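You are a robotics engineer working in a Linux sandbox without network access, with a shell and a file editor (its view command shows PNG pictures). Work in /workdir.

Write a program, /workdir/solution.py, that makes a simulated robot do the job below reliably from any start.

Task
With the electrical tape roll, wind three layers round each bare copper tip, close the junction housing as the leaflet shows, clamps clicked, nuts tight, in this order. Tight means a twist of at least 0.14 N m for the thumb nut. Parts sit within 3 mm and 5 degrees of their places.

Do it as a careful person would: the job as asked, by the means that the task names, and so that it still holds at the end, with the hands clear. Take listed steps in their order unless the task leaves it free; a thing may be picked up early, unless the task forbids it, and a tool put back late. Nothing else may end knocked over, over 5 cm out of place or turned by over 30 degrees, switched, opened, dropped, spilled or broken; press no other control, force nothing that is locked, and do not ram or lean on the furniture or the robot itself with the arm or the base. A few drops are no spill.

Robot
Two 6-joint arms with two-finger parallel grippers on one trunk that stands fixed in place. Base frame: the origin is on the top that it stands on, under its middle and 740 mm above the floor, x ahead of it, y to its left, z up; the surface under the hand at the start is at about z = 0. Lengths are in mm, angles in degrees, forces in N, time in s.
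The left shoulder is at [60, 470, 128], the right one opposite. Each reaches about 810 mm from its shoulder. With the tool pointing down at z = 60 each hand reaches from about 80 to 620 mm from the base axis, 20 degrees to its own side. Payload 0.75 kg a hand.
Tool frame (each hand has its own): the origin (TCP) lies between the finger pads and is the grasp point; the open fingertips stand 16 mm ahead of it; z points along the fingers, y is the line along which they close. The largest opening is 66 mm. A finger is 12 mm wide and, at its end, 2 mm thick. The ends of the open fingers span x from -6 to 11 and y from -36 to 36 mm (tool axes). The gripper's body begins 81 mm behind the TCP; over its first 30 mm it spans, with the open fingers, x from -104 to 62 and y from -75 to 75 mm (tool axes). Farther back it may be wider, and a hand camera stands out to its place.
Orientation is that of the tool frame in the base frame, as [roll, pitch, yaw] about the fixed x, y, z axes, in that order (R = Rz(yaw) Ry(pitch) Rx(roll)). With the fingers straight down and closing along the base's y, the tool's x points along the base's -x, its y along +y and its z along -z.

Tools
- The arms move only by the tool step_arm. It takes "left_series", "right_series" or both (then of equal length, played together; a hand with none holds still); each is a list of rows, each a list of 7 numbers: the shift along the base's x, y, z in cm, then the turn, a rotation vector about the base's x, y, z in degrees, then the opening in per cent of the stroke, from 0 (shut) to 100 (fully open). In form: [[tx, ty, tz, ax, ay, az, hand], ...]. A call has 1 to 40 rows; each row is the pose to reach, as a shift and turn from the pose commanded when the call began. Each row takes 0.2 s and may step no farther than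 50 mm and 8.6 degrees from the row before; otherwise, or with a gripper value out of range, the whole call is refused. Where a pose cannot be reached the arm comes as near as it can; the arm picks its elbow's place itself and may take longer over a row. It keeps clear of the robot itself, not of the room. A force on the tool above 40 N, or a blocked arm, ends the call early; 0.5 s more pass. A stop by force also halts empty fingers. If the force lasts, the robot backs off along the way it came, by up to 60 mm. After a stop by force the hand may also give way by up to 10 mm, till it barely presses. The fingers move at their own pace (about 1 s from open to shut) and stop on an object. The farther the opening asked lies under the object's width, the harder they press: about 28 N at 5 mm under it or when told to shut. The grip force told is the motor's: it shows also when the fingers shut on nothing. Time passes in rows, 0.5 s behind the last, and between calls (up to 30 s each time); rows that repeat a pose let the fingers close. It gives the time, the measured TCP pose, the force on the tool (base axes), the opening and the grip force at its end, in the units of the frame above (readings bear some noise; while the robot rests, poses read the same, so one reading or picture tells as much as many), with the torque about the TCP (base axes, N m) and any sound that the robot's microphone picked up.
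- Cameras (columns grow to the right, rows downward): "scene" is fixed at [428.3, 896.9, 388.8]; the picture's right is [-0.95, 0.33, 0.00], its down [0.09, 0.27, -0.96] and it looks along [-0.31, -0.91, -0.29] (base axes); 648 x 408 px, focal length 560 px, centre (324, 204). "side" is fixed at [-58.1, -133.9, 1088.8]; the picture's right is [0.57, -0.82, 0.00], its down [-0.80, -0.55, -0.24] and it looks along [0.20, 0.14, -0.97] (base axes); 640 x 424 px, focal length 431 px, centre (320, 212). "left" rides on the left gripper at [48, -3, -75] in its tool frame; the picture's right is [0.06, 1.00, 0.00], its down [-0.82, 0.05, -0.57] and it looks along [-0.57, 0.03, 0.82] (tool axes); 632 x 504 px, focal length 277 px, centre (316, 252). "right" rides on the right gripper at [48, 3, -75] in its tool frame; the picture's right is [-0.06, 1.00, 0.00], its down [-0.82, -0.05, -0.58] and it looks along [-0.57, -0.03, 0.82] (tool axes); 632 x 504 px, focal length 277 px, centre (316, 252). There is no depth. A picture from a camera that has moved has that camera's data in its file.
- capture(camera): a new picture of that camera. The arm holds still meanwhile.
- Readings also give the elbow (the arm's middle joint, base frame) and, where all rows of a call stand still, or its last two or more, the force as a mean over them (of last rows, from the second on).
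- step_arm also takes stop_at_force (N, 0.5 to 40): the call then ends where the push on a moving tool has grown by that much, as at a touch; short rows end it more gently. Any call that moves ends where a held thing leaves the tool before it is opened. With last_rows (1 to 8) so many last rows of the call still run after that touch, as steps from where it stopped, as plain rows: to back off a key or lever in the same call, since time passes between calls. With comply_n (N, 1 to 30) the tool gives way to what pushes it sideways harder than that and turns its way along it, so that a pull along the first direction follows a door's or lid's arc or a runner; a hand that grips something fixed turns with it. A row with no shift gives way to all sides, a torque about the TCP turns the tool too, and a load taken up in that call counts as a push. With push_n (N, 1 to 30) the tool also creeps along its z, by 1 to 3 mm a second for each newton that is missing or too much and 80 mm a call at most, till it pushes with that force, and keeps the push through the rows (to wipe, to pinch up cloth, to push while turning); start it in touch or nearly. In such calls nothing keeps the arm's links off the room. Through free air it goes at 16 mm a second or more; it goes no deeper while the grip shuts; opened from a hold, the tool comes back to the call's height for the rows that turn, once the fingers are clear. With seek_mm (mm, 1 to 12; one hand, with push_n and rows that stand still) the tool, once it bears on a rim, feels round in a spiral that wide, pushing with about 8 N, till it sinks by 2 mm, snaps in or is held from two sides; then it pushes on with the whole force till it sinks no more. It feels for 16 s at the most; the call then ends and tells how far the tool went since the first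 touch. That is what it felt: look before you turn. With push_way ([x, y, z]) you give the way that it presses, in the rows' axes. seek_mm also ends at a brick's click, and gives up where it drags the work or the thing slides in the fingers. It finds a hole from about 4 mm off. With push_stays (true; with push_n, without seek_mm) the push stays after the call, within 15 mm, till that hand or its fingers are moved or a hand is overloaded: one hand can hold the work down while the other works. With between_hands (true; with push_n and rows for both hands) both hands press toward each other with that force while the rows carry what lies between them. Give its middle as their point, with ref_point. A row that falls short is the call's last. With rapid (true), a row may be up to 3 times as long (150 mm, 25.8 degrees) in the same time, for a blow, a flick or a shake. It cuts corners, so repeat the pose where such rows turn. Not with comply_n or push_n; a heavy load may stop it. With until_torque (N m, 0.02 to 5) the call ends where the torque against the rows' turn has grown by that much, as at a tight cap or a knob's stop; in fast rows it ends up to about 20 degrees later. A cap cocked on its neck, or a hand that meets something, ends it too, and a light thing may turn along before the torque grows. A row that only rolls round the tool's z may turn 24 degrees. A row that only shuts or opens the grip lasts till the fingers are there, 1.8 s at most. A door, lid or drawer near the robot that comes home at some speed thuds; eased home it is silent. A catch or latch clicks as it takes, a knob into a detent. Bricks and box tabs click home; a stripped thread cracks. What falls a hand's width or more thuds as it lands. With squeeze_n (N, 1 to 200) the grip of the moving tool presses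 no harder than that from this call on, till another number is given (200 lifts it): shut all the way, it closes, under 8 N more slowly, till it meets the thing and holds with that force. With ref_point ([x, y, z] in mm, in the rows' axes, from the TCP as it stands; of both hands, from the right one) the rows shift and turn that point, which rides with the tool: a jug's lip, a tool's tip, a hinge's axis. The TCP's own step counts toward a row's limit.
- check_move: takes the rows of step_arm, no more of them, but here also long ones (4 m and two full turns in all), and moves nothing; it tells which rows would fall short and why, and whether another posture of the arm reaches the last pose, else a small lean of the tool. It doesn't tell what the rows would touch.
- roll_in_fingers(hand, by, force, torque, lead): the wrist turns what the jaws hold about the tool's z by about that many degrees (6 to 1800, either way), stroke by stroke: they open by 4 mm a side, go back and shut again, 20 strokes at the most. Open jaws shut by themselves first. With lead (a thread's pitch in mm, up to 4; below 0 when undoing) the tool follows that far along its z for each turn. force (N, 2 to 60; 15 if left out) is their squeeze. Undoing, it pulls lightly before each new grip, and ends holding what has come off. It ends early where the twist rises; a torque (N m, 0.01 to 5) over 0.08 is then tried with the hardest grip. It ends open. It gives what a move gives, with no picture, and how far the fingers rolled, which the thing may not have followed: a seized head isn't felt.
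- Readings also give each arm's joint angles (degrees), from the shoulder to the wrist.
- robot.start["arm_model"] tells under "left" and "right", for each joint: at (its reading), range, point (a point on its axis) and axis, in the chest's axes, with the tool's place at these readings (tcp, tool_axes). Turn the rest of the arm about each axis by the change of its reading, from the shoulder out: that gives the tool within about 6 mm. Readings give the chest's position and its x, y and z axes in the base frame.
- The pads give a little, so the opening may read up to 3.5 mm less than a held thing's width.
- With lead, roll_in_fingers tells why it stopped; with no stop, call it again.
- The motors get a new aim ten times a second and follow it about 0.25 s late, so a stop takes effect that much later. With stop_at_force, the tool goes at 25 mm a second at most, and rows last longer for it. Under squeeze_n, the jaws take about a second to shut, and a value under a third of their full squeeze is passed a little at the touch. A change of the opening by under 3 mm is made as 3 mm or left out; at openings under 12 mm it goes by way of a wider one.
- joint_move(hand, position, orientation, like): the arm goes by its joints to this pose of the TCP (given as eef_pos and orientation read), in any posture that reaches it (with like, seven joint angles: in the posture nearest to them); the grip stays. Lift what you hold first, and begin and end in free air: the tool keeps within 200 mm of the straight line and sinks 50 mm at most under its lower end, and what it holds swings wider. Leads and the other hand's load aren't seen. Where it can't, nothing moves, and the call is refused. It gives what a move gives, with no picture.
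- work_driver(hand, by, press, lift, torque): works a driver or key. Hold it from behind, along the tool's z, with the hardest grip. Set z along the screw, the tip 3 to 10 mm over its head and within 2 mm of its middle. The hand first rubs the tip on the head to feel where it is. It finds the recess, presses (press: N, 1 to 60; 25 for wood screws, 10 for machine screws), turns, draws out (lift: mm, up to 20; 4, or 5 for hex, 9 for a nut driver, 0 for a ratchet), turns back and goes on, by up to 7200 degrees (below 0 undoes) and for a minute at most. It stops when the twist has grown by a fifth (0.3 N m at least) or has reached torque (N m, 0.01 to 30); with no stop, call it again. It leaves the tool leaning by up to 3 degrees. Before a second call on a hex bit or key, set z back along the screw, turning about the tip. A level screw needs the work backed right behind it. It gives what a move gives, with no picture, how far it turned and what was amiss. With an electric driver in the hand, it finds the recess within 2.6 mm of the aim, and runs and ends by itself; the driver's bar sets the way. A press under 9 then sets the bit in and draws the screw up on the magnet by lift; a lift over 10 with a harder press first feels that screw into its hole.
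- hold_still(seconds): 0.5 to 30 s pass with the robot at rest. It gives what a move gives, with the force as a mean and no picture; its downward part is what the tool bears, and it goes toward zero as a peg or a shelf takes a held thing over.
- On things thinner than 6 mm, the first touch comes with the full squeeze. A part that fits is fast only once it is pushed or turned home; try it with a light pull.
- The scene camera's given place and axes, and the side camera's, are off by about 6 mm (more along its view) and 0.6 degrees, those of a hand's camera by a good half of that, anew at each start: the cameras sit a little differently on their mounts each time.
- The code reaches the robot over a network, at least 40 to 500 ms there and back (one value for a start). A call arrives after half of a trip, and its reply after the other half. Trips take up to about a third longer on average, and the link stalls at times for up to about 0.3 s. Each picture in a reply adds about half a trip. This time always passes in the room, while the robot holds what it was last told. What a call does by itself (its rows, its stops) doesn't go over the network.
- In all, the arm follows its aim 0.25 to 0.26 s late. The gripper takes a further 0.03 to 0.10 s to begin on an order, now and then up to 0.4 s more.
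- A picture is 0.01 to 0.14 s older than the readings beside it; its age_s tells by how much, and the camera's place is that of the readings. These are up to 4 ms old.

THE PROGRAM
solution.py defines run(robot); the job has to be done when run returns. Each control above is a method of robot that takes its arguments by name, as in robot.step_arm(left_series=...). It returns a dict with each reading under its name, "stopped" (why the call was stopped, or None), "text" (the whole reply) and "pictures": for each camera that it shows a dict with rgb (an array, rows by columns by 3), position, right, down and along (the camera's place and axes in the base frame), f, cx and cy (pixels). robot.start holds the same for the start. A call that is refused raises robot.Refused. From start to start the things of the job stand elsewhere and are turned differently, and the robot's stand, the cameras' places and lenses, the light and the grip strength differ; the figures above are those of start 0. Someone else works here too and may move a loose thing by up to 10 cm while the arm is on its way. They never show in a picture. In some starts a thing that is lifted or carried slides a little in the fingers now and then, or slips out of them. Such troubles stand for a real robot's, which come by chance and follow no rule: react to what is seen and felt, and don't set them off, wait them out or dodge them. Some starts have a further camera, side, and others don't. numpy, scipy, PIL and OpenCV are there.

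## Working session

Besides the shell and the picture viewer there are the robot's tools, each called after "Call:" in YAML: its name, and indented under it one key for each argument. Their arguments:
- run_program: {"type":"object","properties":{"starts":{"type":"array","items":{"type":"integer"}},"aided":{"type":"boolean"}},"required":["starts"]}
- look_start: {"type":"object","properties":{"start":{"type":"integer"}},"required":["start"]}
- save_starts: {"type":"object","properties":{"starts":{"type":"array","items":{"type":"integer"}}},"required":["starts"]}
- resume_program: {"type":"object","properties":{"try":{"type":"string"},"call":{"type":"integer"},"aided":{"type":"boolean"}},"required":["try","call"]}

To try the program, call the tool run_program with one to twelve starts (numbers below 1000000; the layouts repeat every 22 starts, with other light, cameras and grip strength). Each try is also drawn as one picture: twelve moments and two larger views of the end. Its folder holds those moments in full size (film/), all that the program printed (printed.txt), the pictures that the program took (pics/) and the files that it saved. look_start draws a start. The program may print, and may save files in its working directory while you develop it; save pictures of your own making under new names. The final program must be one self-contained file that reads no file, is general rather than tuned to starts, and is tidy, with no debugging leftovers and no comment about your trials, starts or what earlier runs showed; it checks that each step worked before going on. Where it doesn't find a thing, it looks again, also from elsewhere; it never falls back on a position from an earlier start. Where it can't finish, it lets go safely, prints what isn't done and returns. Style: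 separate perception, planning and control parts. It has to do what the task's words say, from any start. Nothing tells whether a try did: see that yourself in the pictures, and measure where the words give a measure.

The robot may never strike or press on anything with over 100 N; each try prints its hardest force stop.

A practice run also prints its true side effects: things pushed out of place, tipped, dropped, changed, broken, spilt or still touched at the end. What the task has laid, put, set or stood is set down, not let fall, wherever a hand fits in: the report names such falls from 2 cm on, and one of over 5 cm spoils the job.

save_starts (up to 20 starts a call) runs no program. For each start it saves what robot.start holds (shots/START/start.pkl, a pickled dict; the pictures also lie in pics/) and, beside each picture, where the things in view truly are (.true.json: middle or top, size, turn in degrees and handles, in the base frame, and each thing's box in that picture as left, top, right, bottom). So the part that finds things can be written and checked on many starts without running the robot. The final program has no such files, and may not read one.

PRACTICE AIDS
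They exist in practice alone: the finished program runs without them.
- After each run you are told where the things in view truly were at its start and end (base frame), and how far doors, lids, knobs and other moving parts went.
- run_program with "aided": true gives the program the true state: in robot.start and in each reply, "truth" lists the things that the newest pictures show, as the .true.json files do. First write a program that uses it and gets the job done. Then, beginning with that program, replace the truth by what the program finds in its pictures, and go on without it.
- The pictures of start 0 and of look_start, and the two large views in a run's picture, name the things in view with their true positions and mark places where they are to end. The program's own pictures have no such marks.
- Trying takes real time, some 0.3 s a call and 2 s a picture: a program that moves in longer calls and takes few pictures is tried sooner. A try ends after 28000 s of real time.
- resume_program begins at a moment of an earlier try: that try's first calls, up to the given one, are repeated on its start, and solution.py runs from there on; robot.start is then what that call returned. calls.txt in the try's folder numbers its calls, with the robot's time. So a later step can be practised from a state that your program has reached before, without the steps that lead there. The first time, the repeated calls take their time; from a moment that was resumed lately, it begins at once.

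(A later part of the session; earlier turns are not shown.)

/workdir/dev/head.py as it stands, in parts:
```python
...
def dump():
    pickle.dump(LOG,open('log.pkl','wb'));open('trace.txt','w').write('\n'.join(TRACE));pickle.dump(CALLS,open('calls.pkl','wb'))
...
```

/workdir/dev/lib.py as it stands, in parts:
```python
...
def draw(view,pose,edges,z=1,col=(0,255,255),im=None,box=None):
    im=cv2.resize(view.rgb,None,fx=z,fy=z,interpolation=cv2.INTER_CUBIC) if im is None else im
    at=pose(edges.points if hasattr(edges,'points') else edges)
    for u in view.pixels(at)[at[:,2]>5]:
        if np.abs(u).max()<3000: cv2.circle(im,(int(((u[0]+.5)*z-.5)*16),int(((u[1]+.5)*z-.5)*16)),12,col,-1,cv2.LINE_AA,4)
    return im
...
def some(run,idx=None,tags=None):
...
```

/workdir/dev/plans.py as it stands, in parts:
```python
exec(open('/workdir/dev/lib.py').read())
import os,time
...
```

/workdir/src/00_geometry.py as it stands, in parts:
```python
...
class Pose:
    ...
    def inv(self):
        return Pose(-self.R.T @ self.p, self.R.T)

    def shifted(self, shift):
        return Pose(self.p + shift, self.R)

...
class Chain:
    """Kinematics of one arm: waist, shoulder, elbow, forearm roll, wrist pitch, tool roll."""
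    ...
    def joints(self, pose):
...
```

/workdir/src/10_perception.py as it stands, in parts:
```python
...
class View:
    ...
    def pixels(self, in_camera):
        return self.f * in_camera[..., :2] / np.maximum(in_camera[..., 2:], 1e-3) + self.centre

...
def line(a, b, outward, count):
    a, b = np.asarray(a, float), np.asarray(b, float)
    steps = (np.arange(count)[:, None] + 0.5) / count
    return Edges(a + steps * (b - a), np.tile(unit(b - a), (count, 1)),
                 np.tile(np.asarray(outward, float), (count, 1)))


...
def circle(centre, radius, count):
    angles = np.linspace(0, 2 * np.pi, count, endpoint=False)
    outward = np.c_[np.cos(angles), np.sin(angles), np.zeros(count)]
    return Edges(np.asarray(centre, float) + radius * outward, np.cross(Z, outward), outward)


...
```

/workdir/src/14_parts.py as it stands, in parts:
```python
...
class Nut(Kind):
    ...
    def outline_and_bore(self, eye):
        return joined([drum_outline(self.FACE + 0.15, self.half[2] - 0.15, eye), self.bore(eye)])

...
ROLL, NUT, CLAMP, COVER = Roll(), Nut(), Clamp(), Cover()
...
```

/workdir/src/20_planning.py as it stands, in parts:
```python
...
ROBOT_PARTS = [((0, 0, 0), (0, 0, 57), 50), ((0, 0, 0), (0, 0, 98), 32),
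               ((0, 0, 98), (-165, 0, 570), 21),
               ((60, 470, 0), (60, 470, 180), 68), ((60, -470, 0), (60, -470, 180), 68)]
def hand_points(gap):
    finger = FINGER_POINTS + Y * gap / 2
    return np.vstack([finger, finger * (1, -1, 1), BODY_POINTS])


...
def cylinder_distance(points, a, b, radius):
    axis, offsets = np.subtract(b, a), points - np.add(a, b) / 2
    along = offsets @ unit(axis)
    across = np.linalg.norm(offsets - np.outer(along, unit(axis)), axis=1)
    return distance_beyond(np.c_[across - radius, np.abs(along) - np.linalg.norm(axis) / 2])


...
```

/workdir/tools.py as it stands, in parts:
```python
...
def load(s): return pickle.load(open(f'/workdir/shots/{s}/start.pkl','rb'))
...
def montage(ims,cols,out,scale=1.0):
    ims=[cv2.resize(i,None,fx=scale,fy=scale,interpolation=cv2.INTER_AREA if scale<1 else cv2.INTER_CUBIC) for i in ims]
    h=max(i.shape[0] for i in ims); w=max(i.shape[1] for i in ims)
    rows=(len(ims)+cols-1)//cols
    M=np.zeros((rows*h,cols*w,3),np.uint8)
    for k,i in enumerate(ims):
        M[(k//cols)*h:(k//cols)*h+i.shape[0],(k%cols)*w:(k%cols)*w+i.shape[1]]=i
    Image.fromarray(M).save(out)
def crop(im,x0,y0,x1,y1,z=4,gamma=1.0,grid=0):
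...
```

Call:
run_program:
  starts: [26,36]
  aided: true

```text
start 26: the program ran to its end; ended at 55 s after 424 calls; force stops 0; side effects: none; picture: runs/015_start26/film.png
truly, at the start (base frame, mm): electrical tape roll middle [198.0, -370.0, 9.0], turned -8.0 degrees; junction housing middle [180.0, -50.0, 29.0], turned -90.0 degrees; junction cover middle [246.0, 276.0, 10.0], turned -73.0 degrees; lead clamp middle [74.0, 219.0, 8.0], turned -128.0 degrees; thumb nut middle [35.0, -238.0, 8.0], turned 66.0 degrees; lead clamp middle [17.0, 338.0, 8.0], turned -176.0 degrees; thumb nut middle [85.0, -26.0, 8.0], turned -36.0 degrees; blue twisted joint middle [194.0, -95.0, 62.0], turned to 0.0 degrees (shut 0.0, open 90.0); leaflet middle [512.0, 48.0, 133.0], turned -91.0 degrees; jointed plug lead middle [310.0, 231.0, 5.0]; red twisted joint middle [166.0, -5.0, 62.0], turned to 0.0 degrees (shut 0.0, open 90.0); taping card middle [495.0, -371.0, 133.0], turned -93.0 degrees; dead lead plug middle [361.0, 440.0, 8.0], turned -175.0 degrees
truly, at the end (base frame, mm): electrical tape roll middle [198.0, -370.0, 9.0], turned -8.0 degrees; junction housing middle [180.0, -50.0, 29.0], turned -90.0 degrees; junction cover middle [246.0, 276.0, 10.0], turned -73.0 degrees; lead clamp middle [74.0, 219.0, 8.0], turned -128.0 degrees; thumb nut middle [35.0, -238.0, 8.0], turned 66.0 degrees; lead clamp middle [17.0, 338.0, 8.0], turned -176.0 degrees; thumb nut middle [85.0, -26.0, 8.0], turned -36.0 degrees; dead lead plug middle [361.0, 440.0, 8.0], turned -175.0 degrees; jointed plug lead middle [310.0, 231.0, 5.0]; taping card middle [495.0, -371.0, 133.0], turned -93.0 degrees; blue twisted joint middle [194.0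, -95.0, 62.0], turned to 0.0 degrees (shut 0.0, open 90.0); red twisted joint middle [166.0, -5.0, 62.0], turned to 0.0 degrees (shut 0.0, open 90.0)
truly, parts that move: blue twisted joint turns from 0 (shut) to 90 (open) degrees: 0 at the start, 0 to 0 on the way, 0 at the end; red twisted joint turns from 0 (shut) to 90 (open) degrees: 0 at the start, 0 to 0 on the way, 0 at the end

start 36: the program ran to its end; ended at 71 s after 424 calls; force stops 0; side effects: none; picture: runs/015_start36/film.png
truly, at the start (base frame, mm): electrical tape roll middle [49.0, -289.0, 9.0], turned -30.0 degrees; junction housing middle [180.0, 0.0, 29.0], turned -90.0 degrees; junction cover middle [56.0, 210.0, 10.0], turned -173.0 degrees; lead clamp middle [278.0, -56.0, 8.0], turned -16.0 degrees; thumb nut middle [198.0, -353.0, 8.0], turned -50.0 degrees; lead clamp middle [48.0, 328.0, 8.0], turned 35.0 degrees; thumb nut middle [272.0, -298.0, 8.0], turned -119.0 degrees; dead lead plug middle [361.0, 490.0, 8.0], turned -175.0 degrees; taping card middle [503.0, -280.0, 133.0], turned -104.0 degrees; jointed plug lead middle [311.0, 281.0, 5.0]; leaflet middle [492.0, 147.0, 133.0], turned -89.0 degrees
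truly, at the end (base frame, mm): electrical tape roll middle [49.0, -289.0, 9.0], turned -30.0 degrees; junction housing middle [180.0, 0.0, 29.0], turned -90.0 degrees; junction cover middle [56.0, 210.0, 10.0], turned -173.0 degrees; lead clamp middle [278.0, -56.0, 8.0], turned -16.0 degrees; thumb nut middle [198.0, -353.0, 8.0], turned -50.0 degrees; lead clamp middle [48.0, 328.0, 8.0], turned 35.0 degrees; thumb nut middle [272.0, -298.0, 8.0], turned -119.0 degrees; jointed plug lead middle [311.0, 281.0, 5.0]; dead lead plug middle [361.0, 490.0, 8.0], turned -175.0 degrees; taping card middle [503.0, -280.0, 133.0], turned -104.0 degrees; red twisted joint middle [166.0, 45.0, 62.0], turned to 0.0 degrees (shut 0.0, open 90.0); blue twisted joint middle [194.0, -45.0, 62.0], turned to 0.0 degrees (shut 0.0, open 90.0); leaflet middle [492.0, 147.0, 133.0], turned -89.0 degrees
truly, parts that move: red twisted joint turns from 0 (shut) to 90 (open) degrees: 0 at the start, 0 to 0 on the way, 0 at the end; blue twisted joint turns from 0 (shut) to 90 (open) degrees: 0 at the start, 0 to 0 on the way, 0 at the end
```

```bash
cd /workdir && cat > /tmp/a.py <<'E'
exec(open('/workdir/dev/lib.py').read())
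import collections
D=sum([pickle.load(open(f'runs/015_start{s}/probe.pkl','rb')) for s in (26,36)],[])
print(collections.Counter(re.sub(r'[\d.\-]+','N',d[3])[:110] for d in D).most_common(8))
for d in [d for d in D if 'body' in d[3]][:3]: print(d[3][:900],'\n')
E
python /tmp/a.py
```

```text
[('every row is in reach', 415), ('left hand would fall short: row N, N, N, N, N, N, N, N, N, N, N, N, N, N, N (row N: the arm would meet the rob', 32), ('right hand would fall short: row N, N, N, N, N, N, N, N, N, N, N, N, N, N, N (row N: the arm would meet the ro', 32), ('left hand would fall short: row N, N, N, N, N, N, N, N, N, N, N, N, N, N, N, N (row N: the arm would meet the ', 17), ('right hand would fall short: row N, N, N, N, N, N, N, N, N, N, N, N, N, N, N, N, N, N, N, N, N, N (row N: join', 16), ('left hand would fall short: row N, N, N, N, N, N, N, N, N, N, N, N, N, N, N, N, N, N, N, N, N, N (row N: joint', 15), ('right hand would fall short: row N, N, N, N, N, N, N, N, N, N, N, N, N, N, N, N, N, N, N, N, N, N, N (row N: j', 15), ('right hand would fall short: row N, N, N, N, N, N, N, N, N, N, N, N, N, N, N, N (row N: the arm would meet the', 15)]
right hand would fall short: row 23, 24, 25, 26, 27, 28, 29 (row 23: the arm would meet the robot's body; short by 4.0 mm and 0.0 degrees; no clear posture reaches the last pose from here; it does with the tool turned by [-10.0, 11.0, 0.0] degrees about the base axes) 

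left hand would fall short: row 15, 16, 17, 18, 19, 20, 21, 22, 23, 24, 25, 26, 27, 28, 29 (row 15: the arm would meet the robot's body; short by 10.0 mm and 0.0 degrees; no clear posture reaches the last pose from here) 

left hand would fall short: row 28, 29 (row 28: the arm would meet the robot's body; short by 6.0 mm and 0.0 degrees; no clear posture reaches the last pose from here; it does with the tool turned by [5.0, 14.0, 4.0] degrees about the base axes) 
```

```bash
cd /workdir && cat > /tmp/a.py <<'E'
exec(open('/workdir/dev/lib.py').read())
import collections
D=sum([pickle.load(open(f'runs/015_start{s}/probe.pkl','rb')) for s in (26,36)],[])
print(collections.Counter(re.sub(r'[\d.\-]+','N',(re.search(r'\(row \d+: ([^;]*)',d[3]) or [0,d[3]])[1])[:110] for d in D).most_common(8))
pts=hand_points(40)
S=[]
for side,p,R,t in D:
    T=Pose(p,R);m=re.search(r'short: row (\d+).*?\(row \d+: ([^;]*); short by ([\d.]+)',t)
    if not m: S.append((side,T,0));continue
    row=int(m[1])
    if 'body' in m[2] and row>9:
        h=120-6*(row-9)+min(float(m[3]),6)-1;S.append((side,T.shifted(Z*h),1))
pickle.dump([(s,T.p,T.R,k) for s,T,k in S],open('/tmp/probe.pkl','wb'))
for k in(0,1):
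  for near in (0,1):
    c=[min(cylinder_distance(T(pts),*e) for e in ROBOT_PARTS) for s,T,kk in S if kk==k and (abs(T.p[1])<205)==near]
    print('hit' if k else 'free','pole' if near else 'base',len(c),np.percentile(c,[0,5,25,50,75,95,100]))
for s,T,k in S:
    if k:
        c=[cylinder_distance(T(pts),*e) for e in ROBOT_PARTS]
        if min(c)>12: print(s,T.p.round(),T.R[:,2].round(1),Chain(s).joints(T).round(),'%.0f'%min(c))
E
python /tmp/a.py | head -120
```

```text
[('every row is in reach', 415), ("the arm would meet the robot's body", 358), ('joint N at its end (N is at the shoulder)', 67)]
free base 300 [-15.88  25.45  53.4   73.4   95.13 120.15 155.39]
free pole 115 [ -8.43   2.14  16.77  38.53  58.04  93.16 116.16]
hit base 255 [-40.83 -21.16  -8.25   6.53  21.28  38.01  69.69]
hit pole 57 [-18.76 -12.28  -5.11  -1.89   1.     7.35   9.67]
-1 [ 217. -391.   51.] [ 0.  0. -1.] [ 27. -13. 139.   0.  54.  74.] 29
1 [-46. 350.  23.] [ 0.3  0.1 -0.9] [-139.    4.  134.    7.   61. -167.] 19
-1 [ 244. -484.   39.] [ 0.1 -0.6 -0.8] [ 35.   3. 141. -42.  62. -38.] 34
1 [225. 524.  29.] [ 0.3 -0.  -1. ] [ 29. -19. 149. -15.  38.  49.] 18
1 [-74. 332.  41.] [-0.1 -0.3 -0.9] [-150.  -17.  147.   24.   40.  -67.] 30
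-1 [ 167. -407.   98.] [-0.4 -0.5 -0.8] [ 38.   2. 125.  -5.  92.  -6.] 35
-1 [ 203. -494.   63.] [-0.3 -0.2 -0.9] [  5.  -8. 135. -11.  71. -26.] 31
-1 [ 215. -416.   65.] [ 0.  0. -1.] [ 19. -18. 139.   0.  59. -80.] 19
1 [-22. 314.  46.] [ 0.  0. -1.] [-118.  -12.  139.    0.   53.  -74.] 29
1 [-23. 309.  17.] [ 0.3 -0.2 -0.9] [-138.   -0.  140.   25.   50.   52.] 38
-1 [ -52. -329.   16.] [ 0.  0. -1.] [ 129.   -5.  141.    0.   44. -102.] 34
1 [ 13. 297.  56.] [-0.3 -0.2 -0.9] [-86. -22. 146. -23.  48.  73.] 21
-1 [  51. -303.   59.] [-0.6  0.1 -0.8] [ 51.  -3. 141.  37.  69.  39.] 20
1 [ 69. 296.  40.] [ 0.1 -0.3 -0.9] [-95. -26. 152.  11.  36. -27.] 14
1 [192. 272.  23.] [ 0.3 -0.2 -0.9] [-62.  -6. 143.  16.  24. 147.] 15
-1 [ 185. -380.   41.] [ 0.  0. -1.] [ 36. -16. 143.   0.  53. -29.] 25
1 [  6. 311.  53.] [ 0.3 -0.1 -0.9] [-130.   -8.  138.   20.   62. -129.] 27
1 [ 28. 330. 101.] [ 0.2  0.1 -1. ] [-115.  -17.  132.    9.   77. -145.] 27
1 [  6. 275.  53.] [-0.7 -0.2 -0.6] [-58.   2. 145. -56.  64. 144.] 27
1 [222. 423.  51.] [ 0.   0.3 -1. ] [ -31.   -9.  137.   15.   60. -129.] 30
1 [  3. 336. 106.] [ 0.7 -0.2 -0.6] [-156.    0.  132.   30.   91. -151.] 23
-1 [ 190. -379.   74.] [ 0.  0. -1.] [  35.  -20.  138.    0.   62. -122.] 20
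1 [ 33. 325.  65.] [ 0.  0. -1.] [-100.  -22.  141.    0.   61.  -41.] 21
1 [ 23. 317.  83.] [ 0.  0. -1.] [-104.  -22.  137.    0.   64.   93.] 14
-1 [ -59. -341.   22.] [ 0.  0. -1.] [133.  -7. 142.   0.  46. -37.] 49
1 [204. 492.  81.] [-0.2 -0.2 -1. ] [ 18. -13. 134.  -7.  73. 155.] 16
1 [204. 474.  98.] [-0.2  0.6 -0.8] [-34.  -4. 132.  25.  86.  31.] 22
1 [-55. 344.  51.] [ 0.  0. -1.] [-132.  -14.  139.    0.   54.  -59.] 27
-1 [ -40. -273.   44.] [-0.7  0.2 -0.6] [  73.    3.  148.   67.   56. -144.] 36
1 [136. 319.  35.] [ 0.  0. -1.] [-63. -11. 141.   0.  50.  60.] 25
1 [-19. 310.  59.] [ 0.6 -0.4 -0.6] [-161.    8.  136.   40.   75. -151.] 35
1 [101. 312.  47.] [ 0.  0. -1.] [-75. -15. 141.   0.  54. -76.] 17
-1 [ 116. -312.   26.] [ 0.  0. -1.] [ 70. -10. 143.   0.  47.  82.] 23
1 [133. 325.  62.] [ 0.  0. -1.] [ -63.  -18.  139.    0.   58. -102.] 16
1 [169. 313.  59.] [-0.2 -0.6 -0.8] [-13.  -9. 146. -48.  59. -52.] 19
1 [ 48. 307.  44.] [ 0.  0. -1.] [-94. -14. 141.   0.  53. -50.] 26
-1 [ -15. -340.  101.] [ 0.6  0.3 -0.8] [158.  -6. 133. -28.  85. -36.] 17
1 [-29. 332.  38.] [ 0.  0. -1.] [-123.  -13.  142.    0.   51.  -34.] 36
1 [216. 411.  57.] [-0.1 -0.3 -0.9] [  1. -10. 138. -21.  62. -54.] 24
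-1 [ 252. -371.   29.] [ 0.6 -0.2 -0.8] [ 64.   0. 147. -59.  48. -47.] 40
1 [ -6. 306.  16.] [ 0.  0. -1.] [-112.   -6.  142.    0.   44.  -92.] 33
-1 [ 186. -358.   71.] [-0.1  0.3 -0.9] [  18.  -18.  140.   23.   61. -105.] 15
-1 [ 184. -389.  101.] [ 0.4 -0.7 -0.6] [ 78.  -1. 134. -32.  88. 150.] 18
1 [184. 460. 101.] [-0.3 -0.2 -0.9] [ 11. -17. 133. -10.  82. -26.] 13
1 [193. 444.  51.] [-0.6  0.2 -0.8] [-16.  12. 126.   3.  82.   3.] 49
-1 [ -45. -343.   83.] [ 0.8  0.1 -0.6] [156.  14. 122. -21.  91. 161.] 70
1 [223. 527.  65.] [ 0.2 -0.3 -0.9] [ 42. -13. 138. -22.  62. 116.] 27
-1 [ 215. -488.   82.] [ 0.  0. -1.] [  -6.  -22.  138.    0.   64. -114.] 12
1 [-27. 350. 100.] [ 0.3 -0.  -0.9] [-144.  -14.  131.   14.   78.   37.] 24
-1 [  14. -319.   65.] [ 0.  0. -1.] [107. -19. 140.   0.  60. 136.] 20
-1 [ 251. -394.   47.] [ 0.3  0.7 -0.6] [ -26.    1.  149.   62.   59. -144.] 22
-1 [ 212. -399.   65.] [ 0.  0. -1.] [ 25. -17. 138.   0.  59.  79.] 22
1 [218. 352.  17.] [ 0.2 -0.1 -1. ] [-37. -11. 148.   1.  28.  -3.] 45
1 [216. 524.  59.] [-0.1 -0.3 -0.9] [ 36.  -6. 134. -15.  67. 143.] 41
1 [  7. 296.  16.] [ 0.  0. -1.] [-107.   -5.  141.    0.   44.   67.] 35
-1 [ -33. -330.   58.] [ 0.   0.3 -1. ] [138. -24. 145. -16.  50.  63.] 18
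-1 [ -14. -313.   41.] [-0.3 -0.1 -0.9] [ 94.  -7. 139.  23.  57.  56.] 31
1 [-17. 324.  71.] [ 0.  0. -1.] [-118.  -18.  138.    0.   60.   77.] 19
1 [206. 503.  15.] [ 0.  0. -1.] [ 13. -12. 147.   0.  45.  13.] 19
-1 [ -60. -333.   29.] [-0.2  0.1 -1. ] [122. -16. 148.  14.  37. -45.] 28
-1 [ 174. -371.   95.] [-0.3  0.1 -0.9] [ 22. -14. 132.  15.  76.  41.] 21
-1 [ 208. -444.   89.] [-0.3  0.6 -0.8] [-22.  -0. 130.  24.  84.  29.] 34
1 [174. 495. 101.] [-0.3 -0.1 -0.9] [ 14. -16. 132.  -1.  84.  -3.] 22
1 [216. 527.  71.] [ 0.  0. -1.] [ 20. -18. 138.   0.  60.  75.] 19
1 [128. 275.  14.] [-0.1 -0.3 -0.9] [-54.  -5. 146. -32.  33. -95.] 45
-1 [  33. -306.   59.] [ 0.3  0.  -0.9] [121. -10. 137. -20.  63. 128.] 25
-1 [ 170. -409.   98.] [-0.2 -0.2 -0.9] [ 34. -14. 132.  -4.  82.  -9.] 26
1 [ 32. 305.  45.] [ 0.3  0.1 -0.9] [-117.   -3.  135.   16.   63.   38.] 37
-1 [ 218. -526.   68.] [ 0.1  0.3 -0.9] [ -41.  -12.  137.   20.   65. -123.] 25
-1 [ 204. -433.   89.] [-0.5  0.4 -0.8] [-10.   3. 127.  18.  87.  22.] 45
-1 [ 301. -470.   77.] [ 0.6 -0.2 -0.8] [ 21. -21. 149. -54.  32. -96.] 12
-1 [  97. -299.   35.] [ 0.   0.3 -0.9] [ 71. -25. 152.  10.  34. -25.] 14
-1 [ 227. -327.   27.] [ 0.6 -0.  -0.8] [ 75.  -2. 149. -66.  43. -49.] 39
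-1 [ 197. -494.   83.] [ 0.  0. -1.] [-10. -26. 140.   0.  67. -41.] 14
-1 [  -8. -312.   47.] [-0.2 -0.1 -1. ] [  96.  -10.  139.   18.   56. -115.] 29
-1 [ 182. -442.   95.] [-0.6 -0.2 -0.8] [ 16.   3. 125.  -2.  92.  -3.] 39
-1 [ 226. -488.   56.] [ 0.  0. -1.] [  -6.  -16.  139.    0.   56. -104.] 21
-1 [ 154. -405.  100.] [-0.6  0.1 -0.8] [  9.  -3. 130.  14.  91.  18.] 18
-1 [  95. -313.   53.] [ 0.  0. -1.] [ 78. -17. 141.   0.  56.  72.] 14
-1 [ 174. -334.   59.] [ 0.3  0.  -0.9] [ 71. -21. 145. -24.  51. -97.] 19
1 [ 29. 289.  23.] [ 0.2 -0.3 -0.9] [-119.  -12.  148.   30.   39.  -87.] 22
-1 [ 104. -353.  106.] [ 0.1 -0.3 -0.9] [ 85. -18. 132. -10.  83. 153.] 17
1 [174. 358.  52.] [ 0.1 -0.3 -1. ] [-30. -26. 148. -15.  49.  57.] 13
-1 [ -48. -274.   41.] [-0.7  0.2 -0.6] [  76.    3.  149.   70.   55. -144.] 38
1 [-67. 333.  27.] [-0.2 -0.1 -1. ] [-123.  -14.  147.  -16.   36.   50.] 32
1 [187. 365.  64.] [-0.3 -0.2 -0.9] [-20.  -8. 135. -17.  67. 136.] 31
1 [210. 411.  59.] [ 0.2 -0.2 -1. ] [ -8. -27. 147. -14.  50.  52.] 14
1 [108. 369. 107.] [ 0.   0.3 -0.9] [ -75.  -19.  133.    6.   85. -164.] 21
1 [150. 332.  47.] [-0.3 -0.  -0.9] [-41.  -3. 134. -15.  64. 146.] 45
-1 [ 213. -397.   53.] [ 0.  0. -1.] [ 26. -14. 139.   0.  55. -52.] 30
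-1 [ -74. -330.   35.] [ 0.3  0.1 -0.9] [150.   3. 132. -18.  59. -41.] 59
1 [196. 374.  77.] [-0.3 -0.6 -0.8] [  4.  -4. 136. -33.  75. -39.] 24
1 [190. 404.  38.] [ 0.  0. -1.] [-27. -18. 145.   0.  53.  14.] 14
-1 [  53. -290.   40.] [ 0.1  0.3 -0.9] [ 99. -24. 151. -11.  35.  26.] 19
1 [ 69. 339. 101.] [ 0.4  0.5 -0.8] [-105.    1.  126.   12.   92.   15.] 36
-1 [ 154. -324.   28.] [ 0.   0.3 -1. ] [ 45. -17. 149.  17.  39. -56.] 19
-1 [ 142. -267.   76.] [-0.2  0.6 -0.8] [ 35. -18. 147.  53.  49.  75.] 31
1 [150. 339.  75.] [ 0.2  0.1 -1. ] [ -74.  -20.  140.   17.   63. -104.] 12
1 [ 29. 352. 101.] [ 0.2  0.3 -0.9] [-110.  -15.  132.    3.   83.    8.] 24
1 [227. 421.  26.] [ 0.  0. -1.] [-16.  -8. 142.   0.  47. -96.] 30
1 [-70. 337.  26.] [-0.3  0.2 -0.9] [-113.   -5.  142.  -27.   48.  -65.] 36
1 [ 13. 316.  70.] [ 0.6 -0.1 -0.8] [-143.    0.  134.   29.   77.   33.] 27
-1 [ 141. -286.   39.] [-0.3  0.6 -0.8] [ 27.  -2. 146.  52.  54.  47.] 28
```

```bash
cd /workdir && cat > /tmp/a.py <<'E'
exec(open('/workdir/dev/lib.py').read())
from scipy.optimize import least_squares
S=[(s,Pose(p,R),k) for s,p,R,k in pickle.load(open('/tmp/probe.pkl','rb')) if abs(p[1])>205]
H=[(s,T) for s,T,k in S if k];F=[(s,T.shifted(Z*h)) for s,T,k in S if not k for h in(0,40,80,120)]+[(s,T.shifted(Z*h)) for s,T,k in S if k for h in (8,30) if T.p[2]+h<132]
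def loc(L,z=128): return np.array([T.inv()(np.array([60,470*s,z])) for s,T in L])
h,f=loc(H),loc(F)
im=np.full((900,1500,3),255,np.uint8)
for P,c in((f,(0,160,0)),(h,(255,0,0))):
    for x,y,z in P:
        cv2.circle(im,(int(np.hypot(x,y)*2.2),int(500+z*2)),2,c,-1)
        if -150<z<-20: cv2.circle(im,(int(1100+x*1.5),int(450+y*1.5)),2,c,-1)
for r in range(0,300,50): cv2.line(im,(int(r*2.2),0),(int(r*2.2),900),(200,200,200))
for z in range(-250,200,50): cv2.line(im,(0,500+2*z),(660,500+2*z),(200,200,200) if z else (0,0,0))
Image.fromarray(im).save('/tmp/m.png')
E
python /tmp/a.py
```

```text
(no output)
```

View /tmp/m.png

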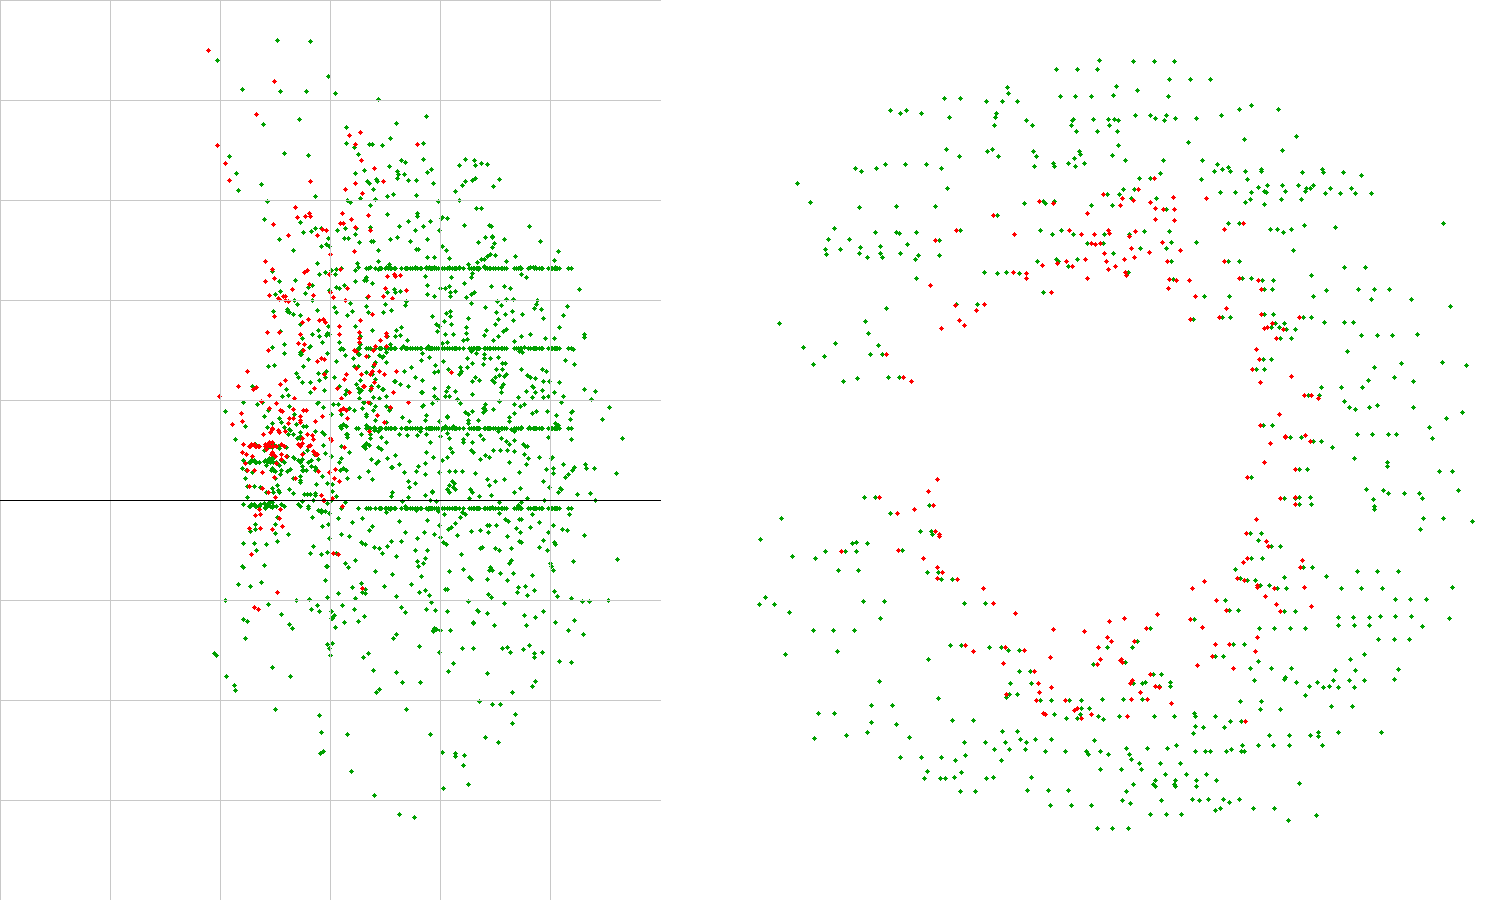

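```bash
cd /workdir && cat > /tmp/a.py <<'E'
exec(open('/workdir/dev/lib.py').read())
from scipy.optimize import least_squares, minimize
S=[(s,Pose(p,R),k) for s,p,R,k in pickle.load(open('/tmp/probe.pkl','rb')) if abs(p[1])>205]
H=[(s,T) for s,T,k in S if k];F=[(s,T.shifted(Z*h)) for s,T,k in S if not k for h in(0,20,40,80,120)]+[(s,T.shifted(Z*h)) for s,T,k in S if k for h in (6,18,30) if T.p[2]+h<132]
pts=hand_points(40)
def loc(L): return np.array([(T(pts)-(60,470*s,0))*(1,-s,1) for s,T in L])
h,f=loc(H),loc(F)
P=f.reshape(-1,3);r=np.hypot(P[:,0],P[:,1]);b=np.degrees(np.arctan2(P[:,1],P[:,0]))
print('z  ',list(range(-30,181,30)))
for z in range(0,260,15):
    print(z,[int(r[(abs(P[:,2]-z-7.5)<7.5)&(abs(b-a)<15)].min(initial=999)) for a in range(-30,181,30)])
E
python /tmp/a.py
```

```text
z   [-30, 0, 30, 60, 90, 120, 150, 180]
0 [138, 126, 128, 123, 115, 125, 146, 999]
15 [135, 126, 128, 123, 115, 125, 143, 999]
30 [131, 117, 124, 124, 110, 127, 138, 999]
45 [124, 109, 116, 112, 108, 112, 118, 999]
60 [119, 107, 116, 100, 101, 110, 119, 999]
75 [106, 96, 87, 96, 98, 101, 113, 999]
90 [90, 70, 64, 74, 70, 62, 75, 79]
105 [77, 67, 52, 65, 43, 53, 37, 65]
120 [56, 59, 35, 34, 40, 31, 37, 34]
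135 [39, 50, 30, 27, 37, 28, 32, 34]
150 [39, 41, 26, 27, 31, 27, 32, 34]
165 [39, 38, 26, 28, 30, 18, 27, 15]
180 [39, 38, 18, 24, 27, 15, 19, 30]
195 [39, 15, 18, 23, 12, 15, 14, 22]
210 [39, 15, 6, 23, 12, 18, 14, 15]
225 [39, 32, 6, 23, 12, 18, 17, 15]
240 [39, 40, 6, 23, 12, 24, 17, 32]
255 [37, 40, 6, 23, 12, 21, 18, 33]
```

```bash
cd /workdir && cat >> /tmp/a.py <<'E'
for R,Hh in((100,80),(105,85),(110,80),(110,90),(115,85),(120,85)):
    c=np.array([min(cylinder_distance(p,(0,0,0),(0,0,Hh),R),cylinder_distance(p,(0,0,0),(0,0,180),68)) for p in h]);d=np.array([cylinder_distance(p,(0,0,0),(0,0,Hh),R) for p in f])
    print(R,Hh,'hit',np.percentile(c,[5,25,50,75,90,97,100]).round(),'free',np.percentile(d,[0,1,5,10]).round())
c=np.array([cylinder_distance(p,(0,0,0),(0,0,85),110) for p in h])
for i in np.argsort(-c)[:12]: print(H[i][0],H[i][1].p.round(),H[i][1].R[:,2].round(1),Chain(H[i][0]).joints(H[i][1]).round(),c[i].round())
E
python /tmp/a.py | tail -19
```

```text
255 [37, 40, 6, 23, 12, 21, 18, 33]
100 80 hit [-21.  -8.   5.  12.  20.  24.  39.] free [ 0.  8. 14. 18.]
105 85 hit [-21.  -8.   1.   8.  15.  19.  34.] free [-5.  3.  8. 12.]
110 80 hit [-21.  -8.   1.   7.  15.  18.  29.] free [-6.  2.  9. 12.]
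110 90 hit [-21.  -8.  -3.   4.  10.  14.  29.] free [-10.  -2.   2.   6.]
115 85 hit [-21.  -9.  -2.   4.   9.  12.  24.] free [-11.  -3.   3.   6.]
120 85 hit [-21.  -9.  -3.   1.   5.   8.  19.] free [-16.  -7.  -1.   3.]
-1 [ 221. -442.  131.] [ 0.6 -0.  -0.8] [  48.  -55.  149.  -35.   64. -118.] 47.0
-1 [ 200. -389.  128.] [ 0.8 -0.1 -0.6] [ 97. -36. 149. -49.  84. 116.] 43.0
-1 [   7. -317.  123.] [-0.6  0.4 -0.6] [  43.  -32.  149.   48.   83. -120.] 38.0
-1 [ 177. -466.  128.] [ 0.3 -0.  -0.9] [  15.  -54.  143.   -8.   73. -156.] 29.0
-1 [  27. -341.  124.] [ 0.4  0.5 -0.8] [165. -31. 143. -36.  88. -57.] 29.0
-1 [ -45. -343.   83.] [ 0.8  0.1 -0.6] [156.  14. 122. -21.  91. 161.] 29.0
-1 [   3. -319.  113.] [-0.   0.6 -0.8] [ 158.  -50.  151.  -40.   67. -100.] 29.0
1 [-50. 356.  77.] [-0.2 -0.2 -1. ] [-133.  -34.  146.   -1.   53.    4.] 28.0
-1 [ -74. -330.   35.] [ 0.3  0.1 -0.9] [150.   3. 132. -18.  59. -41.] 27.0
1 [-46. 350.  23.] [ 0.3  0.1 -0.9] [-139.    4.  134.    7.   61. -167.] 26.0
-1 [ 220. -381.   63.] [ 0.3  0.1 -0.9] [  35.  -29.  148.   -8.   42. -159.] 25.0
-1 [  76. -342.  113.] [ 0.1  0.3 -0.9] [ 100.  -50.  144.  -12.   69. -144.] 22.0
```

```bash
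cd /workdir && cat > /tmp/a.py <<'E'
exec(open('/workdir/dev/lib.py').read())
D=sum([pickle.load(open(f'runs/015_start{s}/probe.pkl','rb')) for s in (26,36)],[])
n=0
for side,p,R,t in D:
    m=re.search(r'short: row (\d+).*?\(row \d+: ([^;]*); short by ([\d.]+)',t)
    if m and 'joint' in m[2]:
        row=int(m[1]);T=Pose(p,R).shifted(Z*(120-6*max(row-9,0)))
        if n<14 or row>9: print(side,row,m[2][:8],m[3],Chain(side).joints(T).round())
        n+=1
E
python /tmp/a.py; cat dev/plans.py; awk '/STEP the left nut/,/STEP the right nut/' runs/014_start33/trace.txt | grep -n -B12 TROUBLE | cut -c1-200 | head -70
```

```text
1 8 joint 6  3.0 [-123.  -48.  140.    9.   70.  151.]
1 6 joint 6  5.0 [   9.  -33.  133.    0.   80. -161.]
-1 7 joint 6  5.0 [ 134.  -30.  132.    0.   78. -163.]
1 8 joint 6  5.0 [  7. -18. 125.   0.  73. -89.]
1 6 joint 6  6.0 [  25.  -24.  138.  -42.   44. -109.]
-1 8 joint 6  2.0 [ 35. -10. 119.   0.  71. 136.]
1 8 joint 6  7.0 [ 38. -13. 124. -18.  80. -55.]
1 6 joint 6  7.0 [  20.   -6.  116.    0.   70. -149.]
-1 7 joint 6  6.0 [-16. -27. 130.   0.  77. 121.]
-1 8 joint 6  2.0 [ 63. -29. 131.   0.  78. 167.]
-1 8 joint 6  2.0 [ 60.  -5. 116.  -4.  83. 165.]
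-1 8 joint 6  3.0 [ 124.  -23.  128.    0.   75. -161.]
1 7 joint 6  4.0 [ -14.    2.  111.   12.   84. -147.]
1 7 joint 6  4.0 [ -13.  -11.  122.   15.   82. -134.]
exec(open('/workdir/dev/lib.py').read())
import os,time
class FA:
    STROKE=66.1
    def __init__(s,n,side): s.name,s.side,s.chain=n,side,Chain(side)
    def margin(s,t): return s.chain.margin(s.chain.joints(t))
arms=[FA('L',1),FA('R',-1)]
def layout(s,flip=1):
    T={}
    for c in('scene','side','left','right'):
        if os.path.exists(f'/workdir/shots/{s}/pics/000_{c}.true.json'):
            for t in truth(s,c): T[(t['name'],tuple(t.get('centre',())))]=t
    h=[t for t in T.values() if t['name']=='junction housing'][0]
    sc=Scene(lying(*h['centre'][:2]))
    for t in T.values():
        k={'lead clamp':CLAMP,'thumb nut':NUT,'junction cover':COVER,'electrical tape roll':ROLL}.get(t['name'])
        if k: sc.loose.append(Part(k,k.resting(*t['centre'][:2],t['yaw']+90,rot(X*90*flip) if k is CLAMP else np.eye(3))))
    g=TABLE_GRID;sc.table.to_tall=(385-g[0]).astype(np.float32)
    return sc
def show(p): return '%s%.0f/w%d,t%.0f>%.0f'%(p.arm.name,p.rating,p.grasp.width,*[np.degrees(np.arccos(-(x@p.grasp.tool).R[2,2]*.9999)) for x in(p.start,p.goal)]) if p.goal and p.start else 'NONE'
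def fetch(sc,er):
    o=''
    for k in range(4):
        L=[p for p in sc.loose if p.kind is er.kind]
        part,pl=max(((p,plan_carry(sc,arms,p,er)) for p in L),key=lambda e:e[1].rating+DETOUR*e[1].direct)
        if pl.direct: return part,pl,o+show(pl)
        part.pose=pl.goal;o+=show(pl)+'@%d,%d+'%tuple(pl.goal.p[:2])
    return part,pl,o+'LOOP'
if __name__=='__main__':
  for s in map(int,sys.argv[1:]):
    t0=time.time();sc=layout(s,1 if s%2 else -1);o=[]
    _,pl,t=fetch(sc,taping_errand(sc,(1,-1)));o.append(t+' y%.0f'%pl.goal.yaw)
    sc.upright=set()
    for kind,seat in[(CLAMP,sc.end(d)@Pose((0,PIN_Y,21.9))) for d in(1,-1)]+[(COVER,sc.housing@Pose(Z*57.6))]+[(NUT,sc.end(d)@Pose((0,STUD_Y,58.9))) for d in(1,-1)]:
        part,pl,t=fetch(sc,Errand(kind,alike(kind,seat),GRASPS[NUT][:1] if kind is NUT else None));o.append(t);sc.loose.remove(part);part.pose=seat;sc.fitted.append(part)
    print(s,' | '.join(o),'%.0fs'%(time.time()-t0),flush=True)
22-  . 1948.2 r travel<start_thread 36 [178.7  64.2 114.9] F [ -1.2 -10.3  -2.1] g 20.8 
23-  . 1949.1 r travel<start_thread 2 [177.7  65.8 112.7] F [ -2.1 -11.2  -2.6] g 20.8 
24-  . 1950.1 r travel<start_thread 2 [179.4  64.5 112.4] F [ 0.1 -1.8 -1.2] g 20.8 
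25-#353 r look_at_held<start_thread [179.4  64.5 112.4] t 1950.1
26-   fit thumb nut off [-0.3 -0.3 -0.7 -1.3  1.7  0. ] 0.40 29
27-   fit thumb nut off [-1.7 -1.7 -3.7  6.8 -5.4  0.2] 0.54 41
28-   housing [ 1.44 -0.54 -0.79  0.08  0.5  -0.07] 0.88 106
29-  . 1952.3 r align<lower_onto 7 [179.1  65.3  86.4] F [-0.4  0.6  2.5] g 20.8 
30-#354 r look_at_held<align [179.1  65.3  86.4] t 1952.3
31-   fit thumb nut off [-0.1 -0.2 -0.7 -0.9  1.4  0. ] 0.35 25
32-   fit thumb nut off [-1.5 -1.5 -3.3  8.2 -6.5  0.2] 0.55 42
33-   housing [ 0.16 -0.03 -0.11 -0.01  0.03 -0.06] 0.92 90
34:TROUBLE the left nut Trouble('the right arm does not reach [182.  68.  87.]') 1952.3
--
106-  . 2045.1 r travel<start_thread 6 [299.1 -79.8 111.7] F [ 0.4 -1.4 -3.9] g 20.8 
107-  . 2053.4 r travel<start_thread 38 [177.   65.  116.5] F [-1.7 -9.  -2.5] g 20.8 
108-  . 2054.4 r travel<start_thread 2 [177.1  64.8 112. ] F [ 1.8 11.1  1.6] g 20.8 
109-#373 r look_at_held<start_thread [177.1  64.8 112. ] t 2054.4
110-   fit thumb nut off [ 0.   0.  -0.6 -0.7  1.7  0. ] 0.35 25
111-   fit thumb nut off [-1.3 -1.4 -3.6  9.6 -6.4  0.3] 0.54 41
112-   housing [ 0.46 -0.04 -0.36  0.08  0.31  0.05] 0.89 105
113-  . 2056.3 r align<lower_onto 6 [178.2  63.2  86.8] F [0.8 1.3 1.7] g 20.8 
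114-#374 r look_at_held<align [178.2  63.2  86.8] t 2056.3
115-   fit thumb nut off [ 0.1  0.1 -0.7 -0.9  1.7  0. ] 0.38 27
116-   fit thumb nut off [-1.1 -1.2 -3.3  9.2 -6.3  0.3] 0.56 42
117-   housing [-0.13  0.11  0.23  0.01  0.   -0.  ] 0.92 92
118:TROUBLE the left nut Trouble('the right arm does not reach [181.  67.  87.]') 2056.3
--
180-   fit thumb nut  [-0.4 -0.8 -2.5 -0.1  0.2  0. ] 0.95 76
181-  . 2141.3 r pick<fetch 5 [300.2 -81.2  41. ] F [0.2 0.2 1.8] g 35.5 
182-#391 r track<pick [300.2 -81.2  41. ] t 2141.3
183-   fit thumb nut  [-0.4  0.3 -0.3 -0.  -0.   0. ] 0.96 77
184-  . 2143.0 r pick<fetch 4 [300.1 -81.2  24.7] F [0.7 0.4 2.2] g 35.5 
185-  . 2144.0 r pick<fetch 2 [300.4 -81.4  23.3] F [-0.6 -0.8  1.6] g 35.5 
186-  . 2144.9 r pick<fetch 2 [300.1 -82.   23.1] F [-1.1 -1.8 -1.1] g 35.5 
187-  . 2145.9 r pick<fetch 2 [299.7 -81.3  23.2] F [ 0.6 -0.2  0.7] g 35.5 
188-  . 2147.3 r pick<fetch 4 [300.2 -80.9  16.2] F [0.9 0.6 1.4] g 35.5 
189-  . 2148.7 r grip<pick 4 [300.6 -81.   15.7] F [ 0.6 -0.2  0.1] g 21.0 {'squeeze_n': 200}
190-  >> 2151.0 r stopped in row 5 (right hand): the held thing left the tool; the commanded pose is now the measured one
191-  . 2151.7 r pick<fetch 5 [301.7 -81.6  37.8] F [-1.1 -2.   0. ] g 0.0 
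192:TROUBLE the left nut Trouble('the thumb nut has left the fingers') 2151.7
```

```bash
cd /workdir && cat > /tmp/a.py <<'E'
exec(open('/workdir/dev/lib.py').read())
ims=[]
for v in some('014_start33',[352,353,354,374]):
    print(v.i,v.tag,v.d['by'])
    for n,p,R,*_ in v.d['parts'][:2]:
        P=Pose(p,R);u=v.pixels(p).astype(int);z=5
        im=draw(v,P,NUT.outline_and_bore(P.inv().p),z)
        ims.append(im[max(0,(u[1]-45)*z):(u[1]+45)*z,(u[0]-45)*z:(u[0]+45)*z])
    ims.append(crop(v.rgb,u[0]-45,u[1]-45,u[0]+45,u[1]+45,5,0.6))
montage(ims,4,'/tmp/m.png')
E
python /tmp/a.py; grep -n "thumb nut off" runs/014_start3[039]/trace.txt | awk '{print $(NF-1)}' | sort -n | awk '{a[NR]=$1} END{for(i=1;i<=NR;i+=int(NR/20))printf "%s ",a[i]}'
```

```text
352 look_at_held look_at_held<pick
353 look_at_held look_at_held<start_thread
354 look_at_held look_at_held<align
374 look_at_held look_at_held<align
0.00 0.26 0.30 0.35 0.39 0.41 0.49 0.49 0.52 0.54 0.54 0.56 0.59 0.59 0.61 0.62 0.64 0.67 0.72 0.76 0.79 0.84 0.92 
```

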